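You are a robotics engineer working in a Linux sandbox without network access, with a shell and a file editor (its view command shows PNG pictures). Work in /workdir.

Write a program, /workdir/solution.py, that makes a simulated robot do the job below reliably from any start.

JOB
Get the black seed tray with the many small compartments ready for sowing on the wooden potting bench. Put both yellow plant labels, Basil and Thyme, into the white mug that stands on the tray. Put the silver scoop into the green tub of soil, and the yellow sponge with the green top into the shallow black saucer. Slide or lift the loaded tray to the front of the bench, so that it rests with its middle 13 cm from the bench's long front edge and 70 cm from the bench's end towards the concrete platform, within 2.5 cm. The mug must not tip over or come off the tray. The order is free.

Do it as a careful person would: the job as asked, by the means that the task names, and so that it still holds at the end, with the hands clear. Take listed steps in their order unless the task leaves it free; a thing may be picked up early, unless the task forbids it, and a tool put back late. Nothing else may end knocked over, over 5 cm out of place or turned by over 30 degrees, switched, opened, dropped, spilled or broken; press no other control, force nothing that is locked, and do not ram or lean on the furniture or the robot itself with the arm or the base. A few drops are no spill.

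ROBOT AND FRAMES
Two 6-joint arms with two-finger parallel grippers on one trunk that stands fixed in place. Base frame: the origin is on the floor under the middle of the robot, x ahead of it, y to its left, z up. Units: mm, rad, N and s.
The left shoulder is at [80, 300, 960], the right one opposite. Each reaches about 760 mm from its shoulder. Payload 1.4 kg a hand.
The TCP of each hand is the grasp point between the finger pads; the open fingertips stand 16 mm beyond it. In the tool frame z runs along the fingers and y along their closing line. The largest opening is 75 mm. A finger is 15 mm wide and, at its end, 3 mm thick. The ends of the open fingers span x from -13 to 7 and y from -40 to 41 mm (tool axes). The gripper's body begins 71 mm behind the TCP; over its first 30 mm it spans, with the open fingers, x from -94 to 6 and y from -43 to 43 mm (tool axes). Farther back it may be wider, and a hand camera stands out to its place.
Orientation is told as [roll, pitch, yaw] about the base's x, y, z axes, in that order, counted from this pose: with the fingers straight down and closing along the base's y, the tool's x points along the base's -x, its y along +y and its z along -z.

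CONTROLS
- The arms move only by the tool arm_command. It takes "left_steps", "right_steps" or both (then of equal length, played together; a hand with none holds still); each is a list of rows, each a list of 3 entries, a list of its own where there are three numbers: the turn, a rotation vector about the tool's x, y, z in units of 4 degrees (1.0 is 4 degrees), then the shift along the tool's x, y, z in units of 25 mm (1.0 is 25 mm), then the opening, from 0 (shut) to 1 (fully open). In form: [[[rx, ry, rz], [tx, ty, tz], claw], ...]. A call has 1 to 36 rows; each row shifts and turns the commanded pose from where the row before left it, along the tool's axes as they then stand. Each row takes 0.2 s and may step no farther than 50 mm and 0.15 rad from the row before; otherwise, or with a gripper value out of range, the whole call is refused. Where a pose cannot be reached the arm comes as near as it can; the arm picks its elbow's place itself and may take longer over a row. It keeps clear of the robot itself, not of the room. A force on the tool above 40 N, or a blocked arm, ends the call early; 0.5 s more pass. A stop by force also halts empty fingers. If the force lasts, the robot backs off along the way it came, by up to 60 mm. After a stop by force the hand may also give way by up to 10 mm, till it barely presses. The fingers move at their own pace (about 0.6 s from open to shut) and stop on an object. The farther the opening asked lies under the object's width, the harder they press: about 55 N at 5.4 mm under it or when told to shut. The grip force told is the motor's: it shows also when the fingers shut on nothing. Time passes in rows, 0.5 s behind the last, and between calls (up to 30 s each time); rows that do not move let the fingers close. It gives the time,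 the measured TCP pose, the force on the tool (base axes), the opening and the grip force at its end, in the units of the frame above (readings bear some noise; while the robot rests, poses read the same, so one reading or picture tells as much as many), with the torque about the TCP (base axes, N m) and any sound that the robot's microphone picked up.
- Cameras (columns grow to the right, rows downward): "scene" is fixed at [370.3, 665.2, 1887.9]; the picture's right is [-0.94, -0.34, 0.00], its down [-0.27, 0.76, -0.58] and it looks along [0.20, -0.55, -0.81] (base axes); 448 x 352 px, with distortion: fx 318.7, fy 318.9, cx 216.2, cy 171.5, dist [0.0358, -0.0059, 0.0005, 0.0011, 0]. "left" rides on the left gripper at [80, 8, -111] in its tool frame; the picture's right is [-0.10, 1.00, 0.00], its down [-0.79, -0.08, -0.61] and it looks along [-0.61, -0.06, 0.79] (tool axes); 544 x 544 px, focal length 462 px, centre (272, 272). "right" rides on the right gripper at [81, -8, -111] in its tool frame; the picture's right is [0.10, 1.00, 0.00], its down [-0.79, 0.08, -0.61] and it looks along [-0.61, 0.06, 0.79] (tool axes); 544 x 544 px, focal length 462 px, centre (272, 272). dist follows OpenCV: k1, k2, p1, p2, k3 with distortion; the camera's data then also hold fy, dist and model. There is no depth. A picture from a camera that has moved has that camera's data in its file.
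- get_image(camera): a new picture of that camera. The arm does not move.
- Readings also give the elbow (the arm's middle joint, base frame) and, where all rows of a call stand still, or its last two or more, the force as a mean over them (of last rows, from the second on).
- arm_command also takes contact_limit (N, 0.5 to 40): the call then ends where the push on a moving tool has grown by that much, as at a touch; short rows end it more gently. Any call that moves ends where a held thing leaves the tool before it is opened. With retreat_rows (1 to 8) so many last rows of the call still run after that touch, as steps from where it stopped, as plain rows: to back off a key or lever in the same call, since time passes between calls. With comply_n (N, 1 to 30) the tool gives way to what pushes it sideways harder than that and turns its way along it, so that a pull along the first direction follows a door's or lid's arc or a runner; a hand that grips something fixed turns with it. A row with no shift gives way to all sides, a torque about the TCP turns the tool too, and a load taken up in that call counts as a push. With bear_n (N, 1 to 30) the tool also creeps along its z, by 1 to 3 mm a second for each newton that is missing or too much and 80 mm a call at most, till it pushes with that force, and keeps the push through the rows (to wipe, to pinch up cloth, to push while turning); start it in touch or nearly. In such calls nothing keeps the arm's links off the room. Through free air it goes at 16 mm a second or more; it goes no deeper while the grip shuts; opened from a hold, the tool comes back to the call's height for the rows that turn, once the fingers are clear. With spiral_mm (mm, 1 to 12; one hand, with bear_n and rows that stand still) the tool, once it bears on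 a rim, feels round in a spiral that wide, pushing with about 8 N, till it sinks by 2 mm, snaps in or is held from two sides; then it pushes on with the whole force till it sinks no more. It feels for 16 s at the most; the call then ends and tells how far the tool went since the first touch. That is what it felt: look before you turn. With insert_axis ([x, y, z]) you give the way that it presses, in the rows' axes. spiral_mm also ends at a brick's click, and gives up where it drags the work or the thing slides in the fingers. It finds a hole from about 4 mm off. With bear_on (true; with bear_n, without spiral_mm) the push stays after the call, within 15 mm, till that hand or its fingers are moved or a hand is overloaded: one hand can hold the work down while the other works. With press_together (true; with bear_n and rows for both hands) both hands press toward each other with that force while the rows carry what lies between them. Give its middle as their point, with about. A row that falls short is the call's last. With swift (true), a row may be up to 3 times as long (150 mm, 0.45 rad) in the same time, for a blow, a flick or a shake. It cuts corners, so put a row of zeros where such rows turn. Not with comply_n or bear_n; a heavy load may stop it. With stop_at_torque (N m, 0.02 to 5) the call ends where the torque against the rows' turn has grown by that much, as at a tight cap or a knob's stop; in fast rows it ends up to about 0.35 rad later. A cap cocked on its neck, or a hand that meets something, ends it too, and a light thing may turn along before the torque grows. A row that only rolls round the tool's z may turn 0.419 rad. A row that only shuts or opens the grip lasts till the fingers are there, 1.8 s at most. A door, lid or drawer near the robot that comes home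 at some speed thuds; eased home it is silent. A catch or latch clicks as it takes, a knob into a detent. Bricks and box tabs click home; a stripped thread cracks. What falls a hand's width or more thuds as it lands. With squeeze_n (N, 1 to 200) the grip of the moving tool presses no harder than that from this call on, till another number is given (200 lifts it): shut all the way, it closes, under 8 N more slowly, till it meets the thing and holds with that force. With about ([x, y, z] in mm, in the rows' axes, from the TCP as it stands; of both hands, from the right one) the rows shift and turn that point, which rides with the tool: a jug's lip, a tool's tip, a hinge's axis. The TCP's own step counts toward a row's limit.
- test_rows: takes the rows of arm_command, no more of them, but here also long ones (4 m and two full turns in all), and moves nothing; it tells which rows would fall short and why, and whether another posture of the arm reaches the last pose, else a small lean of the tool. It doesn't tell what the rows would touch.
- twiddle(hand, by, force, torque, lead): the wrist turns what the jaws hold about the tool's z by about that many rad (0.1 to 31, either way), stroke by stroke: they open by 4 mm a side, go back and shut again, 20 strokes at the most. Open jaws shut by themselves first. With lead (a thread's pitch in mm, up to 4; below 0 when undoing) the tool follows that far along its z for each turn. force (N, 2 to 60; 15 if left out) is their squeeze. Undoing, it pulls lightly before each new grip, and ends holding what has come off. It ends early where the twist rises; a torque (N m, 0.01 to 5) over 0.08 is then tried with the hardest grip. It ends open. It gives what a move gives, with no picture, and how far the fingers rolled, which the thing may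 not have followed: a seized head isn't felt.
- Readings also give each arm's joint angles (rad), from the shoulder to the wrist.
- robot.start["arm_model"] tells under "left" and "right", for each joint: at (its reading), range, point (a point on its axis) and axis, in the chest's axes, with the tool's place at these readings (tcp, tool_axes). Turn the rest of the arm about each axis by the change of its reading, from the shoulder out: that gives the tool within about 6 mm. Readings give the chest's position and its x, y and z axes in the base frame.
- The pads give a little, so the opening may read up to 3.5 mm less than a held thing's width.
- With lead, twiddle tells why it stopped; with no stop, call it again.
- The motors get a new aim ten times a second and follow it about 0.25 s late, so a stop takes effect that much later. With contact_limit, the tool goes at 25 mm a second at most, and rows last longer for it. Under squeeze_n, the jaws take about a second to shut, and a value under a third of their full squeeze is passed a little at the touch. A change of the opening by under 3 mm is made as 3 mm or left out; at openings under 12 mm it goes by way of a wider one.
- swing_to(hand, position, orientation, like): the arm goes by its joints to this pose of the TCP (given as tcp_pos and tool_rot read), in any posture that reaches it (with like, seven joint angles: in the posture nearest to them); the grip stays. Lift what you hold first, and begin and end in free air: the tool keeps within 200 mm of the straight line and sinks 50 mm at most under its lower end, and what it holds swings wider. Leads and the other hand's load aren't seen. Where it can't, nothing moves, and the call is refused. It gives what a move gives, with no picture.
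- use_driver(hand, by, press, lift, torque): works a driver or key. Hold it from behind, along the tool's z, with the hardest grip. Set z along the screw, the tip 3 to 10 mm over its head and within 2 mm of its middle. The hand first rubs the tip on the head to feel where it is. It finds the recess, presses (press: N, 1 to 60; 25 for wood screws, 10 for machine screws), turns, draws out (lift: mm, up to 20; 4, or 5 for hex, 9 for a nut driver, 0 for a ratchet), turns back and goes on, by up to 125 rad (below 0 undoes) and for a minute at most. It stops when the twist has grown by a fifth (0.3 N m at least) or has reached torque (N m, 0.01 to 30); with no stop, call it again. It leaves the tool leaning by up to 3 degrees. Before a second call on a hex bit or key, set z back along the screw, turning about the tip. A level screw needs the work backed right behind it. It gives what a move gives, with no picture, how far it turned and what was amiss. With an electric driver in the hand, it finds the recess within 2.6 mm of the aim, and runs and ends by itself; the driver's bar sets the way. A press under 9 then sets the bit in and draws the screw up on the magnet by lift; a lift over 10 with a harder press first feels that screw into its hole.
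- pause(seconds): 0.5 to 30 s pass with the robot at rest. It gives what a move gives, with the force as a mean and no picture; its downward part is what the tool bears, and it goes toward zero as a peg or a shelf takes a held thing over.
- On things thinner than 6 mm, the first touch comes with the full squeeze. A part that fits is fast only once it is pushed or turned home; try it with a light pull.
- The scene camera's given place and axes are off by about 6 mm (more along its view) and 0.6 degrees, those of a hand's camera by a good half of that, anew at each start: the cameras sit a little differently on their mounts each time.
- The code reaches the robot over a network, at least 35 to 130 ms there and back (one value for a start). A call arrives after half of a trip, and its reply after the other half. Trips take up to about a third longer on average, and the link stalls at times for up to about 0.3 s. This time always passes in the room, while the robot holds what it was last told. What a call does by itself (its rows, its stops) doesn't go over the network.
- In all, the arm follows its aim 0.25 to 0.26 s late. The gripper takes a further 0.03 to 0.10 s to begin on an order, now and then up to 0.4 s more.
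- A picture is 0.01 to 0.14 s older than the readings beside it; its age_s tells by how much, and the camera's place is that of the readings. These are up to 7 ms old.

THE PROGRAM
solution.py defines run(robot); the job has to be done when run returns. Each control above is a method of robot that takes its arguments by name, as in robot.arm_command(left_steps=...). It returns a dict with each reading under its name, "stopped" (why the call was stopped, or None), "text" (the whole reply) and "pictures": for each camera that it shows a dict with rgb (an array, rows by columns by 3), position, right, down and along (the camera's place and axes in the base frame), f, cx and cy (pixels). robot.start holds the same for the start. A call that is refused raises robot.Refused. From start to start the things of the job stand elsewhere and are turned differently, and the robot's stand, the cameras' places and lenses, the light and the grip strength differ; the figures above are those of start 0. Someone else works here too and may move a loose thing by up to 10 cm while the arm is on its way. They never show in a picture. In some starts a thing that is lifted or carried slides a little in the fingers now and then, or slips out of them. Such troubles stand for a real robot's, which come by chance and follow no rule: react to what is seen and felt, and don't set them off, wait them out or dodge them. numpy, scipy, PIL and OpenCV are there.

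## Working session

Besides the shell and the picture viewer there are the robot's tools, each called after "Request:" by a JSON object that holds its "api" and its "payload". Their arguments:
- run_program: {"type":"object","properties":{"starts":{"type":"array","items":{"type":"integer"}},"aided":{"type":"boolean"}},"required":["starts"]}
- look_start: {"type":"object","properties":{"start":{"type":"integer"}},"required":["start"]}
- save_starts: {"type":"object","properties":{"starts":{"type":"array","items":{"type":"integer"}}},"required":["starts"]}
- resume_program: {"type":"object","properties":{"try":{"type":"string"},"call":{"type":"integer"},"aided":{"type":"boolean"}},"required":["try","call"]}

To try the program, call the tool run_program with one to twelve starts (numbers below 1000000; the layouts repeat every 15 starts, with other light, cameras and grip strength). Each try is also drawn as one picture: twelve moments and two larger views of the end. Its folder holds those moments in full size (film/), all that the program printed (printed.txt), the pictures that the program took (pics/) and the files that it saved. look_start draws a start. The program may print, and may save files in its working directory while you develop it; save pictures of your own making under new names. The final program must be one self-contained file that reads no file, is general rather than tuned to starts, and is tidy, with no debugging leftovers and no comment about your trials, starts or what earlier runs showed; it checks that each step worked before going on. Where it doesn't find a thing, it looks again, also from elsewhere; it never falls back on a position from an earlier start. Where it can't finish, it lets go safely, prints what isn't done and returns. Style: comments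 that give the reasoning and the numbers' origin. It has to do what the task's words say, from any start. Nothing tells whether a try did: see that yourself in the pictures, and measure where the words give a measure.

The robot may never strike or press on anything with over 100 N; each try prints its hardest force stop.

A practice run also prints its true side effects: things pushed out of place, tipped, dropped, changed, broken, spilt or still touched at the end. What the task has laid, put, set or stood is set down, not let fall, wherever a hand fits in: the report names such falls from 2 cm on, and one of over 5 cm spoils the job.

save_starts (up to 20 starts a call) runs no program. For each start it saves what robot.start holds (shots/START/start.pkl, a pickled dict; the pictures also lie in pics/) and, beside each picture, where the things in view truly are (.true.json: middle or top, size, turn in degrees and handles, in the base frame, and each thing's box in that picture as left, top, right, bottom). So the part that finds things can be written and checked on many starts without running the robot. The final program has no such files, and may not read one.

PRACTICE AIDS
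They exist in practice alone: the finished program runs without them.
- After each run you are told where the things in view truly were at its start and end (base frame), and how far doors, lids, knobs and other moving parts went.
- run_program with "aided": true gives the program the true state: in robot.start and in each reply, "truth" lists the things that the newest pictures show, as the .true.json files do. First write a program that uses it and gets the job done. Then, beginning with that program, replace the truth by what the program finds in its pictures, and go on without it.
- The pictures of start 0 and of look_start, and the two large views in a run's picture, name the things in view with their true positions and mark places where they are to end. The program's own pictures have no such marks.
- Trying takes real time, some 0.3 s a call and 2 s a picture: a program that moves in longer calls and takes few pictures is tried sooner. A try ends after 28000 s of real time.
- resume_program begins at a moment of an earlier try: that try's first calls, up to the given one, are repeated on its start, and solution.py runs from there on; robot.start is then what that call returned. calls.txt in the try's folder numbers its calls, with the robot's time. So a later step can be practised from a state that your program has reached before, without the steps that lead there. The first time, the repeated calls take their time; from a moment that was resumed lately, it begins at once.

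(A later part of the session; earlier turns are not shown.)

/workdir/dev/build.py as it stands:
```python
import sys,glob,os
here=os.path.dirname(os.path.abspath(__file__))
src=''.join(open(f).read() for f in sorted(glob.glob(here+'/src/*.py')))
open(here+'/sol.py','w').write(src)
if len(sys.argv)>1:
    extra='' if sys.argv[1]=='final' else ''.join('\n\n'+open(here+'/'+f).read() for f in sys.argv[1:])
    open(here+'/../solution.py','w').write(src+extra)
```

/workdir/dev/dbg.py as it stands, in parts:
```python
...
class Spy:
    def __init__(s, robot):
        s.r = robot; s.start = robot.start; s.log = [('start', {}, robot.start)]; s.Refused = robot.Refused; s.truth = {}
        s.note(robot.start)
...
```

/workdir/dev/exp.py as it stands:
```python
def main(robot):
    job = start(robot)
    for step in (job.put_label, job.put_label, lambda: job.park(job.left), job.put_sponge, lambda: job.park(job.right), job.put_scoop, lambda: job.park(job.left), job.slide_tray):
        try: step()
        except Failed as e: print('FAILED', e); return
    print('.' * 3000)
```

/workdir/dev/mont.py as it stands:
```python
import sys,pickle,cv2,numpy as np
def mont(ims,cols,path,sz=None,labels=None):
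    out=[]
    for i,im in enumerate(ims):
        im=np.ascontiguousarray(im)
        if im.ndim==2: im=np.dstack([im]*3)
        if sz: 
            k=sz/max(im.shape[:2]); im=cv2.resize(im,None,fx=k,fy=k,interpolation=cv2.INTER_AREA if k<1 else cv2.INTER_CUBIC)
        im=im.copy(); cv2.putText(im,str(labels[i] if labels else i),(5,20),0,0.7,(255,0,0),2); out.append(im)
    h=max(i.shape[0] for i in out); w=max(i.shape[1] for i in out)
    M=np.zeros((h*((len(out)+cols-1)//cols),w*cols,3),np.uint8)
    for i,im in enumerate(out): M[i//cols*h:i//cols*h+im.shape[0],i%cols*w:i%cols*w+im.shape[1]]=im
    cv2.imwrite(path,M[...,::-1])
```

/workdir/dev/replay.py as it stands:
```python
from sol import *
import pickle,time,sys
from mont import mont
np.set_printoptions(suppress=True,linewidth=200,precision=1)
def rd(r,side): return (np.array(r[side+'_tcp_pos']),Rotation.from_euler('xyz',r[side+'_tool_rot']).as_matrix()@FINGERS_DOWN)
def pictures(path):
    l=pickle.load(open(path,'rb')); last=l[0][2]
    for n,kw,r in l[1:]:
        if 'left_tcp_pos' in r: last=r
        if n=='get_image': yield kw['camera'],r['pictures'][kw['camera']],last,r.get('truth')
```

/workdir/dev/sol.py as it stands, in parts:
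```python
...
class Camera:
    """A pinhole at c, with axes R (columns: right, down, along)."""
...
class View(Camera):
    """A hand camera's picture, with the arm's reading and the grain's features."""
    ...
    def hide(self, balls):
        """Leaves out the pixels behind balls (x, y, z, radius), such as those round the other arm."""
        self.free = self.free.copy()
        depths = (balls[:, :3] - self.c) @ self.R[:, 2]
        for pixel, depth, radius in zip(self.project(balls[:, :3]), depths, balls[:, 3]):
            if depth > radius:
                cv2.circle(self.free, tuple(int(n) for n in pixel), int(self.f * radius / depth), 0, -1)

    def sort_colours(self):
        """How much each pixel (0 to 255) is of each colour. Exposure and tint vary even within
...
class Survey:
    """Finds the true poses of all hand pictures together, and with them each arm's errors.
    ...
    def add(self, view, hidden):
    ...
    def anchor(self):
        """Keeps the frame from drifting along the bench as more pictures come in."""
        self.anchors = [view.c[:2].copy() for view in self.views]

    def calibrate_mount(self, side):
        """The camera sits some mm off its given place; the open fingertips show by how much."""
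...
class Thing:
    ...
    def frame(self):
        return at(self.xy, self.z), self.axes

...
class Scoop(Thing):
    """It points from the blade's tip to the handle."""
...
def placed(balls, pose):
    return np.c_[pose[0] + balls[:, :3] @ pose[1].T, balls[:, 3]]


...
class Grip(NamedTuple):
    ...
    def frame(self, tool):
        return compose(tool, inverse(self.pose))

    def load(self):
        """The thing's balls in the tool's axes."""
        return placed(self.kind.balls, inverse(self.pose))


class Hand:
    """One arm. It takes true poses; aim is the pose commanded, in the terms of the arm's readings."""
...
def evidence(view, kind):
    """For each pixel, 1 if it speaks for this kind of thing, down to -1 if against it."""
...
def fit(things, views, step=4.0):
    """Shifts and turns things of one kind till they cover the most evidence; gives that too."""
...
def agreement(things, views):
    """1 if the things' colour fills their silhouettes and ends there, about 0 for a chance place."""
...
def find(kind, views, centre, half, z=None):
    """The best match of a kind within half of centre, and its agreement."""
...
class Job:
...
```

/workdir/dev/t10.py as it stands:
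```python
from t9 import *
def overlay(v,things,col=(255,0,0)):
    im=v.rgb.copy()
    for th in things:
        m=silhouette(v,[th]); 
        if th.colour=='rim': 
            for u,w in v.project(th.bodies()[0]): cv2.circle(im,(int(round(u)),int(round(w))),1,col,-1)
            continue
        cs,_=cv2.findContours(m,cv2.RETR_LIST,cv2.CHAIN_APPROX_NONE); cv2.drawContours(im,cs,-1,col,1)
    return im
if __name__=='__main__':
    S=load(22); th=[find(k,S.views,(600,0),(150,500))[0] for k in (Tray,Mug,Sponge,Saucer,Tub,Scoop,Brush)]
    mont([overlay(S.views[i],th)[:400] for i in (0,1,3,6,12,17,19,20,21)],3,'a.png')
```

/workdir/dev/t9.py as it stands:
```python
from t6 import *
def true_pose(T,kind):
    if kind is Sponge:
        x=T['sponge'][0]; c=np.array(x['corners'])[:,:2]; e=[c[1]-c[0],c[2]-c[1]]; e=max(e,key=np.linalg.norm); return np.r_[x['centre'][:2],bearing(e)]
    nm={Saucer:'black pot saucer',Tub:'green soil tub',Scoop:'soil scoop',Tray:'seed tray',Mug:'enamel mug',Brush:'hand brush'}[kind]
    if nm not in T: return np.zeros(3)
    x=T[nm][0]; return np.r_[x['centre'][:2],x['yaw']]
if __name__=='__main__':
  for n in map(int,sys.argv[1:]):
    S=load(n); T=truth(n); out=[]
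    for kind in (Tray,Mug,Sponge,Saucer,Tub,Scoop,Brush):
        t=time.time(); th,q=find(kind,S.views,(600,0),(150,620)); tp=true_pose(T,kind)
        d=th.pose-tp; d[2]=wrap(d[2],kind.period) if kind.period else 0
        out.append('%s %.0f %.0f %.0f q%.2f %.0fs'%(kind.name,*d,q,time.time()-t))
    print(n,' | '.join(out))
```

```bash
cd /workdir/dev; grep -h -E "drag|press|^sponge|plan|touch|down|shut" ../runs/012_start19/printed.txt | head -18 | cut -c1-170; grep -h -E "drag|press|^label|plan|touch|down|shut|confirm l" ../runs/012_start17/printed.txt | head -16 | cut -c1-170; cat > ev.py <<'E'
from replay import *
import glob
# usage: ev.py rundir idxs kind : picture and evidence
P=list(pictures(glob.glob(f'../runs/{sys.argv[1]}*/log.pkl')[0])); print(len(P)); out=[]
for i in eval(sys.argv[2]):
    cam,pic,last,_=P[i]; v=View(pic,cam,rd(last,cam),last[cam+'_opening']); v.sort_colours()
    out+=[v.rgb,(127+127*evidence(v,eval(sys.argv[3]))).clip(0,255).astype(np.uint8)]
mont(out,6,'a.png',290)
E
python3 ev.py 012_start19 "[-19,-18,-14,-13,-9,-4]" Scoop
```

```text
sponge [ 645.  -118.3  123.2] 0.96
plan right label [40.8  0.  16.5] [-15.   0.  -0.]
touch t 129.2 true [ 536.4 -203.4  895.5] read-aim [ 1.7  0.3 15.2] [ 0.6 -1.3  0.2] roll -0.1 F [8.1, 0.7, 7.0] open 74.8 0.1 None []
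down t 129.2 true [ 536.4 -203.4  895.5] read-aim [ 1.7  0.3 15.2] [ 0.6 -1.3  0.2] roll -0.1 F [8.1, 0.7, 7.0] open 74.8 0.1 None []
shut t 132.8 true [ 536.1 -201.1  895.9] read-aim [ 1.3  2.7 14.8] [ 1.  -1.3  0.2] roll 0.2 F [-2.4, -1.8, 4.9] open 61.4 13.7 None []
plan right label [35.  17.2 16.5] [-15.   0. -90.]
touch t 177.5 true [ 492.4 -130.2  896.2] read-aim [ 1.9  0.2 12.4] [-0.1 -0.6 -0.1] roll 0.0 F [4.3, 2.2, 6.5] open 48.4 0.0 None []
down t 177.5 true [ 492.4 -130.2  896.2] read-aim [ 1.9  0.2 12.4] [-0.1 -0.6 -0.1] roll 0.0 F [4.3, 2.2, 6.5] open 48.4 0.0 None []
shut t 181.1 true [ 493.1 -128.9  895.7] read-aim [ 2.6  2.1 11.9] [ 0.6 -1.1  0.1] roll 0.7 F [4.1, 1.4, 5.7] open 35.2 13.7 None []
drag sponge [-91.9 -77.1   0. ] 45.0
pressed t 235.7 true [ 640.6 -119.2  924.5] read-aim [ 3.   1.7 10.6] [ 0.2 -0.8  0. ] roll 0.1 F [0.3, 0.5, 2.4] open 0.4 0.1 None []
dragged t 240.9 true [ 557.9 -190.9  923.2] read-aim [12.4  7.   9.3] [ 0.8 -2.6  0.2] roll 0.1 F [4.4, 2.0, 1.6] open 0.4 0.1 None []
sponge [ 556.2 -190.6  129. ] 0.99
plan right sponge [-0.  0. 21.] [-35.   0. 180.]
touch t 275.0 true [ 554.4 -192.1  899. ] read-aim [ 0.5  1.  -5.9] [-0.4  1.   0. ] roll -0.5 F [7.6, 3.3, 1.0] open 75.0 0.1 None []
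down t 275.0 true [ 554.4 -192.1  899. ] read-aim [ 0.5  1.  -5.9] [-0.4  1.   0. ] roll -0.5 F [7.6, 3.3, 1.0] open 75.0 0.1 None []
shut t 279.0 true [ 554.  -190.   898.7] read-aim [ 0.8  1.1 -5.5] [-0.2  0.5  0.1] roll -0.0 F [5.9, 2.2, 0.4] open 52.1 5.0 None []
plan left scoop [74.2  1.9 28.7] [-20.9 -39.5  -7. ]
labels [array([ 523. , -228.5,   90.4]), array([ 512.2, -168.7,   89. ])] 0.84
plan right label [35.  17.2 16.5] [-15.   0. -90.]
confirm label [0.5 0.1 1. ] 0.98 True
touch t 133.9 true [ 495.7 -133.5  895.1] read-aim [ 1.7  1.5 12.7] [ 0.4 -0.7 -0.2] roll 0.1 F [5.3, 2.0, 6.8] open 47.9 0.0 None []
down t 133.9 true [ 495.7 -133.5  895.1] read-aim [ 1.7  1.5 12.7] [ 0.4 -0.7 -0.2] roll 0.1 F [5.3, 2.0, 6.8] open 47.9 0.0 None []
confirm label [-0.5 -0.1 -0.8] 0.94 True
shut t 137.2 true [ 496.4 -130.8  895.3] read-aim [ 2.6  2.8 12.4] [ 0.8 -1.   0.2] roll 0.4 F [-4.4, -1.5, 2.4] open 35.3 12.0 None []
plan right label [35.  17.2 16.5] [-15.   0. -90.]
confirm label [0.  0.1 0. ] 0.98 True
touch t 181.4 true [ 505.2 -193.6  894.9] read-aim [ 0.3 -0.6 15.1] [ 0.  -0.7  0.1] roll 0.4 F [5.3, 1.2, 7.9] open 48.2 0.1 None []
down t 183.9 true [ 504.6 -192.2  895. ] read-aim [-0.3  0.8 15.2] [ 0.5 -0.7  0.3] roll 0.2 F [4.1, -0.2, 7.7] open 48.2 0.0 None []
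confirm label [ 0.  -0.1  0. ] 0.97 True
shut t 187.5 true [ 505.9 -194.4  895.5] read-aim [ 0.3  0.2 15.2] [ 0.6 -1.1  0.3] roll 0.3 F [2.7, 0.5, 6.3] open 35.3 10.6 None []
plan right sponge [ 0.  0. 21.] [-50.   0.  -0.]
touch t 238.3 true [ 677.7 -160.2  905.6] read-aim [ 1.7 -1.6 10.1] [ 0.1 -0.8  0.6] roll -0.1 F [0.9, -0.8, 2.3] open 74.9 0.1 None []
down t 240.7 true [ 674.1 -160.4  894.5] read-aim [ 0.3 -1.7 -2.8] [-0.   0.2  0.2] roll 0.2 F [-5.3, -0.9, -1.7] open 74.9 0.0 None []
66
```

View /workdir/dev/a.png

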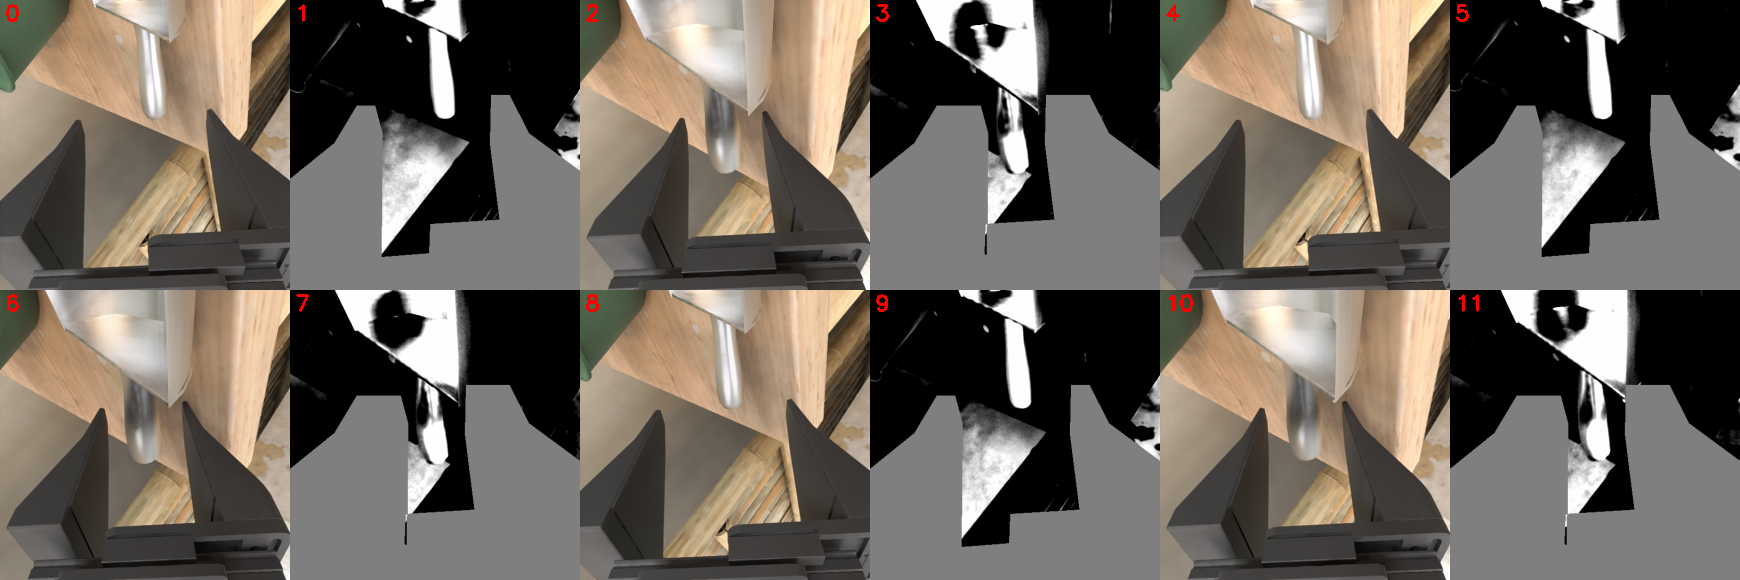

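```bash
cd /workdir/dev; cat >> dbg.py <<'E'
SEEN = []
_seen_again, _look = Job.seen_again, Hand.look
def _look2(self, *a):
    v = _look(self, *a); self.last_view = v; return v
def _seen2(self, hand, kind, *a):
    old = self.things[kind]; under = [l.pose for l in self.under]; r = _seen_again(self, hand, kind, *a); v = hand.last_view
    SEEN.append(dict(kind=kind.__name__, pose=old.pose, under=under, c=v.c, R=v.R, f=v.f, centre=v.centre, rgb=v.rgb, free=v.free, ok=r is not None))
    pickle.dump(SEEN, open('seen.pkl', 'wb')); return r
Hand.look, Job.seen_again = _look2, _seen2
E
cat > t13.py <<'E'
from t10 import *
out=[]
for run in ('010_start19','012_start17','012_start19'):
    S=Survey(); P=list(pictures(f'../runs/{run}/log.pkl')); sc=None
    for k,(cam,pic,last,tr) in enumerate(P):
        tcp=np.array(last[cam+'_tcp_pos'])
        if k>=22 and not (cam=='left' and tcp[1]>400 and tcp[2]<1000): continue
        v=View(pic,cam,rd(last,cam),last[cam+'_opening']); S.add(v,np.zeros((0,4)))
        if k in (10,21): S.calibrate_mount(cam)
        if k==21: S.anchor(); sc=find(Scoop,S.views,(500,420),100)[0]
        if k>=22 and last['left_opening']>40: out.append(dict(kind='Scoop',pose=sc.pose,under=[],c=v.c,R=v.R,f=v.f,centre=v.centre,rgb=v.rgb,free=v.free))
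pickle.dump(out,open('scoops.pkl','wb')); print(len(out))
E
cat > seen.py <<'E'
from t10 import *
def view_of(d):
    v=View.__new__(View); Camera.__init__(v,d['c'],d['R'],d['f'],d['centre']); v.rgb=d['rgb']; v.free=d['free']; v.sort_colours(); return v
if __name__=='__main__':
    D=pickle.load(open('scoops.pkl','rb'))
    mont([overlay(view_of(d),[Scoop(d['pose'])])[:400] for d in D[:8]],4,'a.png',420)
E
python3 build.py; python3 t13.py; python3 seen.py
```

```text
11
```

View /workdir/dev/a.png

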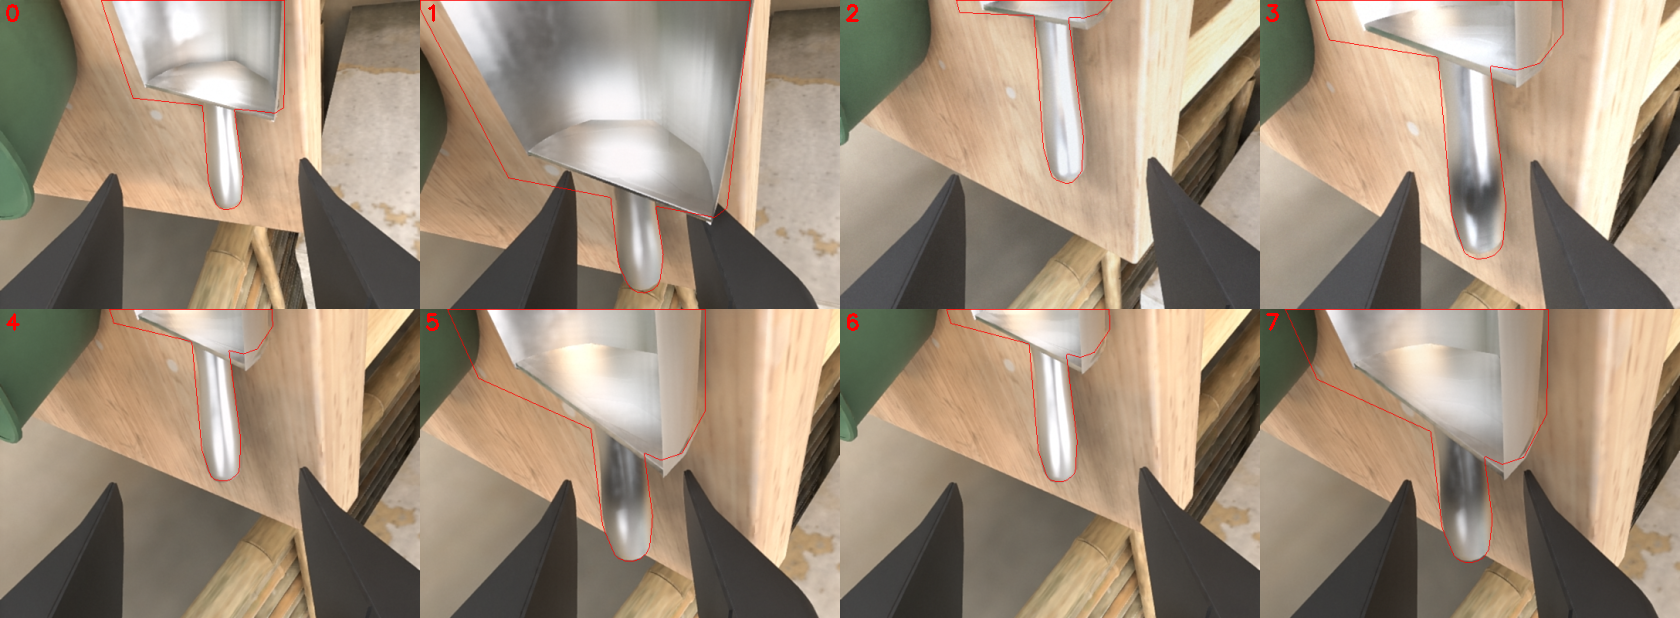

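```bash
cd /workdir/dev; cat > t14.py <<'E'
from seen import *
import sol
D=pickle.load(open('scoops.pkl','rb'))
class Handle(Scoop): parts=Scoop.parts[1:]
ev0=sol.evidence
def ev(view,kind):
    like = {name: share.astype(np.float32) / 255 for name, share in view.likeness.items()}
    return 2*np.minimum(like['silver']+like['black'],1)-view.free
for mode in (0,1):
  sol.evidence=ev if mode else ev0
  for d in D:
    out=[]
    for sh in ([0,0,0],[0,20,0],[0,-20,0],[15,0,0],[40,40,0]):
        v=view_of(d); th=Handle(d['pose']+sh)
        v.hide(placed(np.array([(u,w,22,22) for u in (-100,-70,-40,-20,0) for w in (-25,0,25)]),th.frame())); v.sort_colours()
        g=fit([th],[v],2.0)[0]; out.append('%s %.2f/%.2f'%((g[0].pose-th.pose).round(),agreement([th],[v]),agreement(g,[v])))
    print(mode,' | '.join(out).replace('. ',' ').replace('  ',' '))
E
python3 t14.py
```

```text
0 [-5 -4 -2.] 0.64/0.67 | [ -0 -22  0.] 0.64/0.74 | [ 0 10 2.] 0.33/0.44 | [-13 -3  2.] -0.29/0.65 | [ 20 -26 -22.] -0.03/0.00
0 [-8 -6 -4.] 0.61/0.67 | [ -1 -25  0.] 0.60/0.73 | [-7 6 -0.] 0.27/0.40 | [-10 -6  4.] -0.56/0.58 | [ 6 -5 -4.] 0.06/0.00
0 [-2 -3 0.] 0.74/0.75 | [ -2 -22  0.] 0.75/0.82 | [-2 17 0.] 0.53/0.72 | [-14 -2  2.] -0.18/0.72 | [-32 -68 -44.] 0.01/0.00
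0 [-1 -4 -1.] 0.58/0.58 | [ 1 -23 -0.] 0.53/0.61 | [-8 15 -5.] 0.32/0.47 | [-14 -3  0.] -0.20/0.55 | [ 4 -1 -6.] -0.07/-0.01
0 [-4 -1 -2.] 0.67/0.67 | [ -4 -20 -2.] 0.60/0.79 | [-14 10 -7.] 0.34/0.59 | [-20 -0 -2.] -0.16/0.64 | [ 87 193 14.] -0.21/0.22
0 [-1 26 -6.] 0.30/0.37 | [ 2 36 -10.] 0.35/0.50 | [-14  8 -5.] 0.08/0.46 | [-19 21 -7.] -0.36/0.32 | [ 6 -6 -6.] -0.22/0.00
0 [-5 0 -2.] 0.67/0.66 | [ -4 -20 -2.] 0.58/0.78 | [-12 14 -6.] 0.35/0.59 | [-18 -1 -1.] -0.16/0.64 | [ 83 185 14.] -0.21/0.23
0 [-3 20 -6.] 0.28/0.35 | [ 3 14 -5.] 0.33/0.43 | [-15  8 -6.] 0.04/0.44 | [-18 20 -6.] -0.36/0.33 | [ 6 -4 -6.] -0.21/0.00
0 [-4 -2 -1.] 0.68/0.67 | [ -3 -19 -2.] 0.58/0.79 | [-14 11 -6.] 0.34/0.61 | [-19 -2 -1.] -0.14/0.64 | [-32 -4  1.] -0.24/0.58
0 [-5 -1 -2.] 0.65/0.65 | [ -2 -18 -2.] 0.56/0.78 | [-10 18 -6.] 0.39/0.60 | [-14 -2  2.] -0.12/0.63 | [-31  9 -2.] -0.26/0.52
0 [-2 21 -8.] 0.31/0.33 | [ 9 40 -8.] 0.24/0.49 | [-19 -6 -5.] 0.13/0.39 | [-18 20 -8.] -0.30/0.32 | [ 6 -2 -8.] -0.27/0.00
1 [-5 -4 -2.] 0.64/0.67 | [ -0 -22  0.] 0.63/0.74 | [ 0 10 2.] 0.33/0.44 | [-13 -3  2.] -0.29/0.65 | [ 56 102 14.] -0.18/0.28
1 [-6 -6 -2.] 0.60/0.64 | [ -1 -24  0.] 0.57/0.69 | [-6 3 0.] 0.26/0.37 | [-10 -6  4.] -0.64/0.57 | [14 43 2.] 0.08/0.61
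1 [-2 -3 0.] 0.74/0.75 | [ -2 -22  0.] 0.75/0.82 | [-2 17 0.] 0.53/0.72 | [-14 -2  2.] -0.19/0.72 | [-26 -72 -44.] -0.04/0.00
1 [-1 -3 -1.] 0.70/0.71 | [ 1 -23 -0.] 0.67/0.80 | [-8 15 -5.] 0.42/0.57 | [-14 -3  0.] -0.20/0.67 | [ 5 8 -7.] -0.11/-0.06
1 [-4 -1 -2.] 0.67/0.67 | [ 4 13 -4.] 0.51/0.58 | [-14 10 -7.] 0.34/0.59 | [-20 -0 -2.] -0.16/0.64 | [-29 13  0.] -0.29/0.44
1 [-6 12 -6.] 0.40/0.43 | [ 3 10 -4.] 0.42/0.57 | [-15  6 -5.] 0.16/0.53 | [-15 23 -4.] -0.25/0.47 | [ -7 -20 18.] -0.28/0.20
1 [-5 0 -2.] 0.67/0.66 | [ 2 9 -5.] 0.49/0.58 | [-12 14 -6.] 0.35/0.59 | [-18 -1 -1.] -0.16/0.64 | [-24 16  6.] -0.30/0.46
1 [-2 19 -5.] 0.40/0.48 | [ 3 9 -4.] 0.38/0.59 | [-16  1 -5.] 0.12/0.52 | [-17 18 -6.] -0.23/0.45 | [-30 -9  1.] -0.28/0.57
1 [-4 -2 -1.] 0.68/0.67 | [ 3 14 -5.] 0.49/0.57 | [-14 11 -6.] 0.34/0.61 | [-19 -2 -1.] -0.14/0.64 | [-27 14  2.] -0.33/0.43
1 [-5 -1 -2.] 0.65/0.65 | [ 0 3 -5.] 0.48/0.60 | [-10 18 -6.] 0.39/0.60 | [-14 -2  2.] -0.12/0.63 | [-23 16  6.] -0.33/0.44
1 [-4 9 -6.] 0.41/0.44 | [ 5 10 -5.] 0.22/0.54 | [-20  4 -10.] 0.21/0.51 | [-16 21 -7.] -0.21/0.45 | [-30  2 -2.] -0.38/0.60
```

```bash
cd /workdir/dev; ls -la . src; cat build.py; wc -l src/*.py dbg.py exp.py
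```

```text
.:
total 1407572
drwxr-xr-x 3 agent agent     4096 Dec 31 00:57 .
drwxr-xr-x 7 agent agent     4096 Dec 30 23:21 ..
-rw-r--r-- 1 agent agent 94548285 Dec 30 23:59 S15.pkl
-rw-r--r-- 1 agent agent 96225106 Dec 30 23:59 S16.pkl
-rw-r--r-- 1 agent agent 93599645 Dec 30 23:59 S17.pkl
-rw-r--r-- 1 agent agent 95093582 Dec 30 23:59 S18.pkl
-rw-r--r-- 1 agent agent 93197817 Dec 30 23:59 S19.pkl
-rw-r--r-- 1 agent agent 92944740 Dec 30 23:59 S20.pkl
-rw-r--r-- 1 agent agent 97578254 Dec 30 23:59 S21.pkl
-rw-r--r-- 1 agent agent 94315308 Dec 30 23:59 S22.pkl
-rw-r--r-- 1 agent agent 95767766 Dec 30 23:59 S23.pkl
-rw-r--r-- 1 agent agent 96322737 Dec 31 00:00 S24.pkl
-rw-r--r-- 1 agent agent 94536132 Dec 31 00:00 S25.pkl
-rw-r--r-- 1 agent agent 93477060 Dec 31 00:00 S26.pkl
-rw-r--r-- 1 agent agent 96202899 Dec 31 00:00 S27.pkl
-rw-r--r-- 1 agent agent 97952522 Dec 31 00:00 S28.pkl
-rw-r--r-- 1 agent agent 94016064 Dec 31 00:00 S29.pkl
-rw-r--r-- 1 agent agent     2730 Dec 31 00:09 T15.pkl
-rw-r--r-- 1 agent agent     2730 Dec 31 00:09 T16.pkl
-rw-r--r-- 1 agent agent     2730 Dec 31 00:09 T17.pkl
-rw-r--r-- 1 agent agent     2730 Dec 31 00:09 T18.pkl
-rw-r--r-- 1 agent agent     2730 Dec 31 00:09 T19.pkl
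-rw-r--r-- 1 agent agent     2730 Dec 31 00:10 T20.pkl
-rw-r--r-- 1 agent agent     2730 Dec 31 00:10 T21.pkl
-rw-r--r-- 1 agent agent     2730 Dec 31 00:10 T22.pkl
-rw-r--r-- 1 agent agent     2730 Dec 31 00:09 T23.pkl
-rw-r--r-- 1 agent agent     2730 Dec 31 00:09 T24.pkl
-rw-r--r-- 1 agent agent     2730 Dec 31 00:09 T25.pkl
-rw-r--r-- 1 agent agent     2730 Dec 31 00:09 T26.pkl
-rw-r--r-- 1 agent agent     2730 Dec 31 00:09 T27.pkl
-rw-r--r-- 1 agent agent     2730 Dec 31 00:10 T28.pkl
-rw-r--r-- 1 agent agent     2730 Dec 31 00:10 T29.pkl
-rw-r--r-- 1 agent agent  1510048 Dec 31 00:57 a.png
-rw-r--r-- 1 agent agent   706065 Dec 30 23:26 b.png
-rw-r--r-- 1 agent agent     3617 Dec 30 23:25 ba0.py
-rw-r--r-- 1 agent agent     1797 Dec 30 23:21 base0.py
-rw-r--r-- 1 agent agent     3357 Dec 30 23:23 base1.py
-rw-r--r-- 1 agent agent      354 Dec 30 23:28 build.py
-rw-r--r-- 1 agent agent     1553 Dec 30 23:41 cov.py
-rw-r--r-- 1 agent agent     3075 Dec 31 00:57 dbg.py
-rw-r--r-- 1 agent agent      408 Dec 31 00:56 ev.py
-rw-r--r-- 1 agent agent      317 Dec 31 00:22 exp.py
-rw-r--r-- 1 agent agent     2455 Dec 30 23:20 kin.py
-rw-r--r-- 1 agent agent      720 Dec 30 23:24 mont.py
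-rw-r--r-- 1 agent agent     1413 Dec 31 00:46 o1.txt
-rw-r--r-- 1 agent agent     1235 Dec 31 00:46 o2.txt
-rw-r--r-- 1 agent agent     1669 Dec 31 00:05 plan0.py
-rw-r--r-- 1 agent agent     2326 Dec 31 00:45 plan1.py
-rw-r--r-- 1 agent agent     4282 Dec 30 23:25 poses.pkl
-rw-r--r-- 1 agent agent      477 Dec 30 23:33 replay.py
-rw-r--r-- 1 agent agent 13025329 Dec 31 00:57 scoops.pkl
-rw-r--r-- 1 agent agent      328 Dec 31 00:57 seen.py
-rw-r--r-- 1 agent agent      355 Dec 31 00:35 show.py
-rw-r--r-- 1 agent agent    74697 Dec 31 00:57 sol.py
drwxr-xr-x 2 agent agent     4096 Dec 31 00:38 src
-rw-r--r-- 1 agent agent      722 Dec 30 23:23 t1.py
-rw-r--r-- 1 agent agent      617 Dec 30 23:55 t10.py
-rw-r--r-- 1 agent agent     1356 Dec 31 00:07 t11.py
-rw-r--r-- 1 agent agent      208 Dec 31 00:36 t12.py
-rw-r--r-- 1 agent agent      732 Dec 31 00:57 t13.py
-rw-r--r-- 1 agent agent      814 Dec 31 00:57 t14.py
-rw-r--r-- 1 agent agent      956 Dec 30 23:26 t2.py
-rw-r--r-- 1 agent agent     1466 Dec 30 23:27 t3.py
-rw-r--r-- 1 agent agent      927 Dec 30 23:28 t4.py
-rw-r--r-- 1 agent agent      870 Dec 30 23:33 t5.py
-rw-r--r-- 1 agent agent     1288 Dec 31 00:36 t6.py
-rw-r--r-- 1 agent agent      542 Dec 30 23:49 t7.py
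-rw-r--r-- 1 agent agent      549 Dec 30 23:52 t8.py
-rw-r--r-- 1 agent agent      866 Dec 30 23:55 t9.py

src:
total 96
drwxr-xr-x 2 agent agent  4096 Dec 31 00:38 .
drwxr-xr-x 3 agent agent  4096 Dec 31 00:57 ..
-rw-r--r-- 1 agent agent  4600 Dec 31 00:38 a_geometry.py
-rw-r--r-- 1 agent agent 18254 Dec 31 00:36 b_survey.py
-rw-r--r-- 1 agent agent  7752 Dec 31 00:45 c_things.py
-rw-r--r-- 1 agent agent  9738 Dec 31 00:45 d_hand.py
-rw-r--r-- 1 agent agent 11538 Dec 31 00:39 e_find.py
-rw-r--r-- 1 agent agent  5409 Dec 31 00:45 f_plan.py
-rw-r--r-- 1 agent agent 17406 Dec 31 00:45 g_job.py
import sys,glob,os
here=os.path.dirname(os.path.abspath(__file__))
src=''.join(open(f).read() for f in sorted(glob.glob(here+'/src/*.py')))
open(here+'/sol.py','w').write(src)
if len(sys.argv)>1:
    extra='' if sys.argv[1]=='final' else ''.join('\n\n'+open(here+'/'+f).read() for f in sys.argv[1:])
    open(here+'/../solution.py','w').write(src+extra)
  119 src/a_geometry.py
  340 src/b_survey.py
  182 src/c_things.py
  236 src/d_hand.py
  239 src/e_find.py
   86 src/f_plan.py
  347 src/g_job.py
   56 dbg.py
    6 exp.py
 1611 total
```

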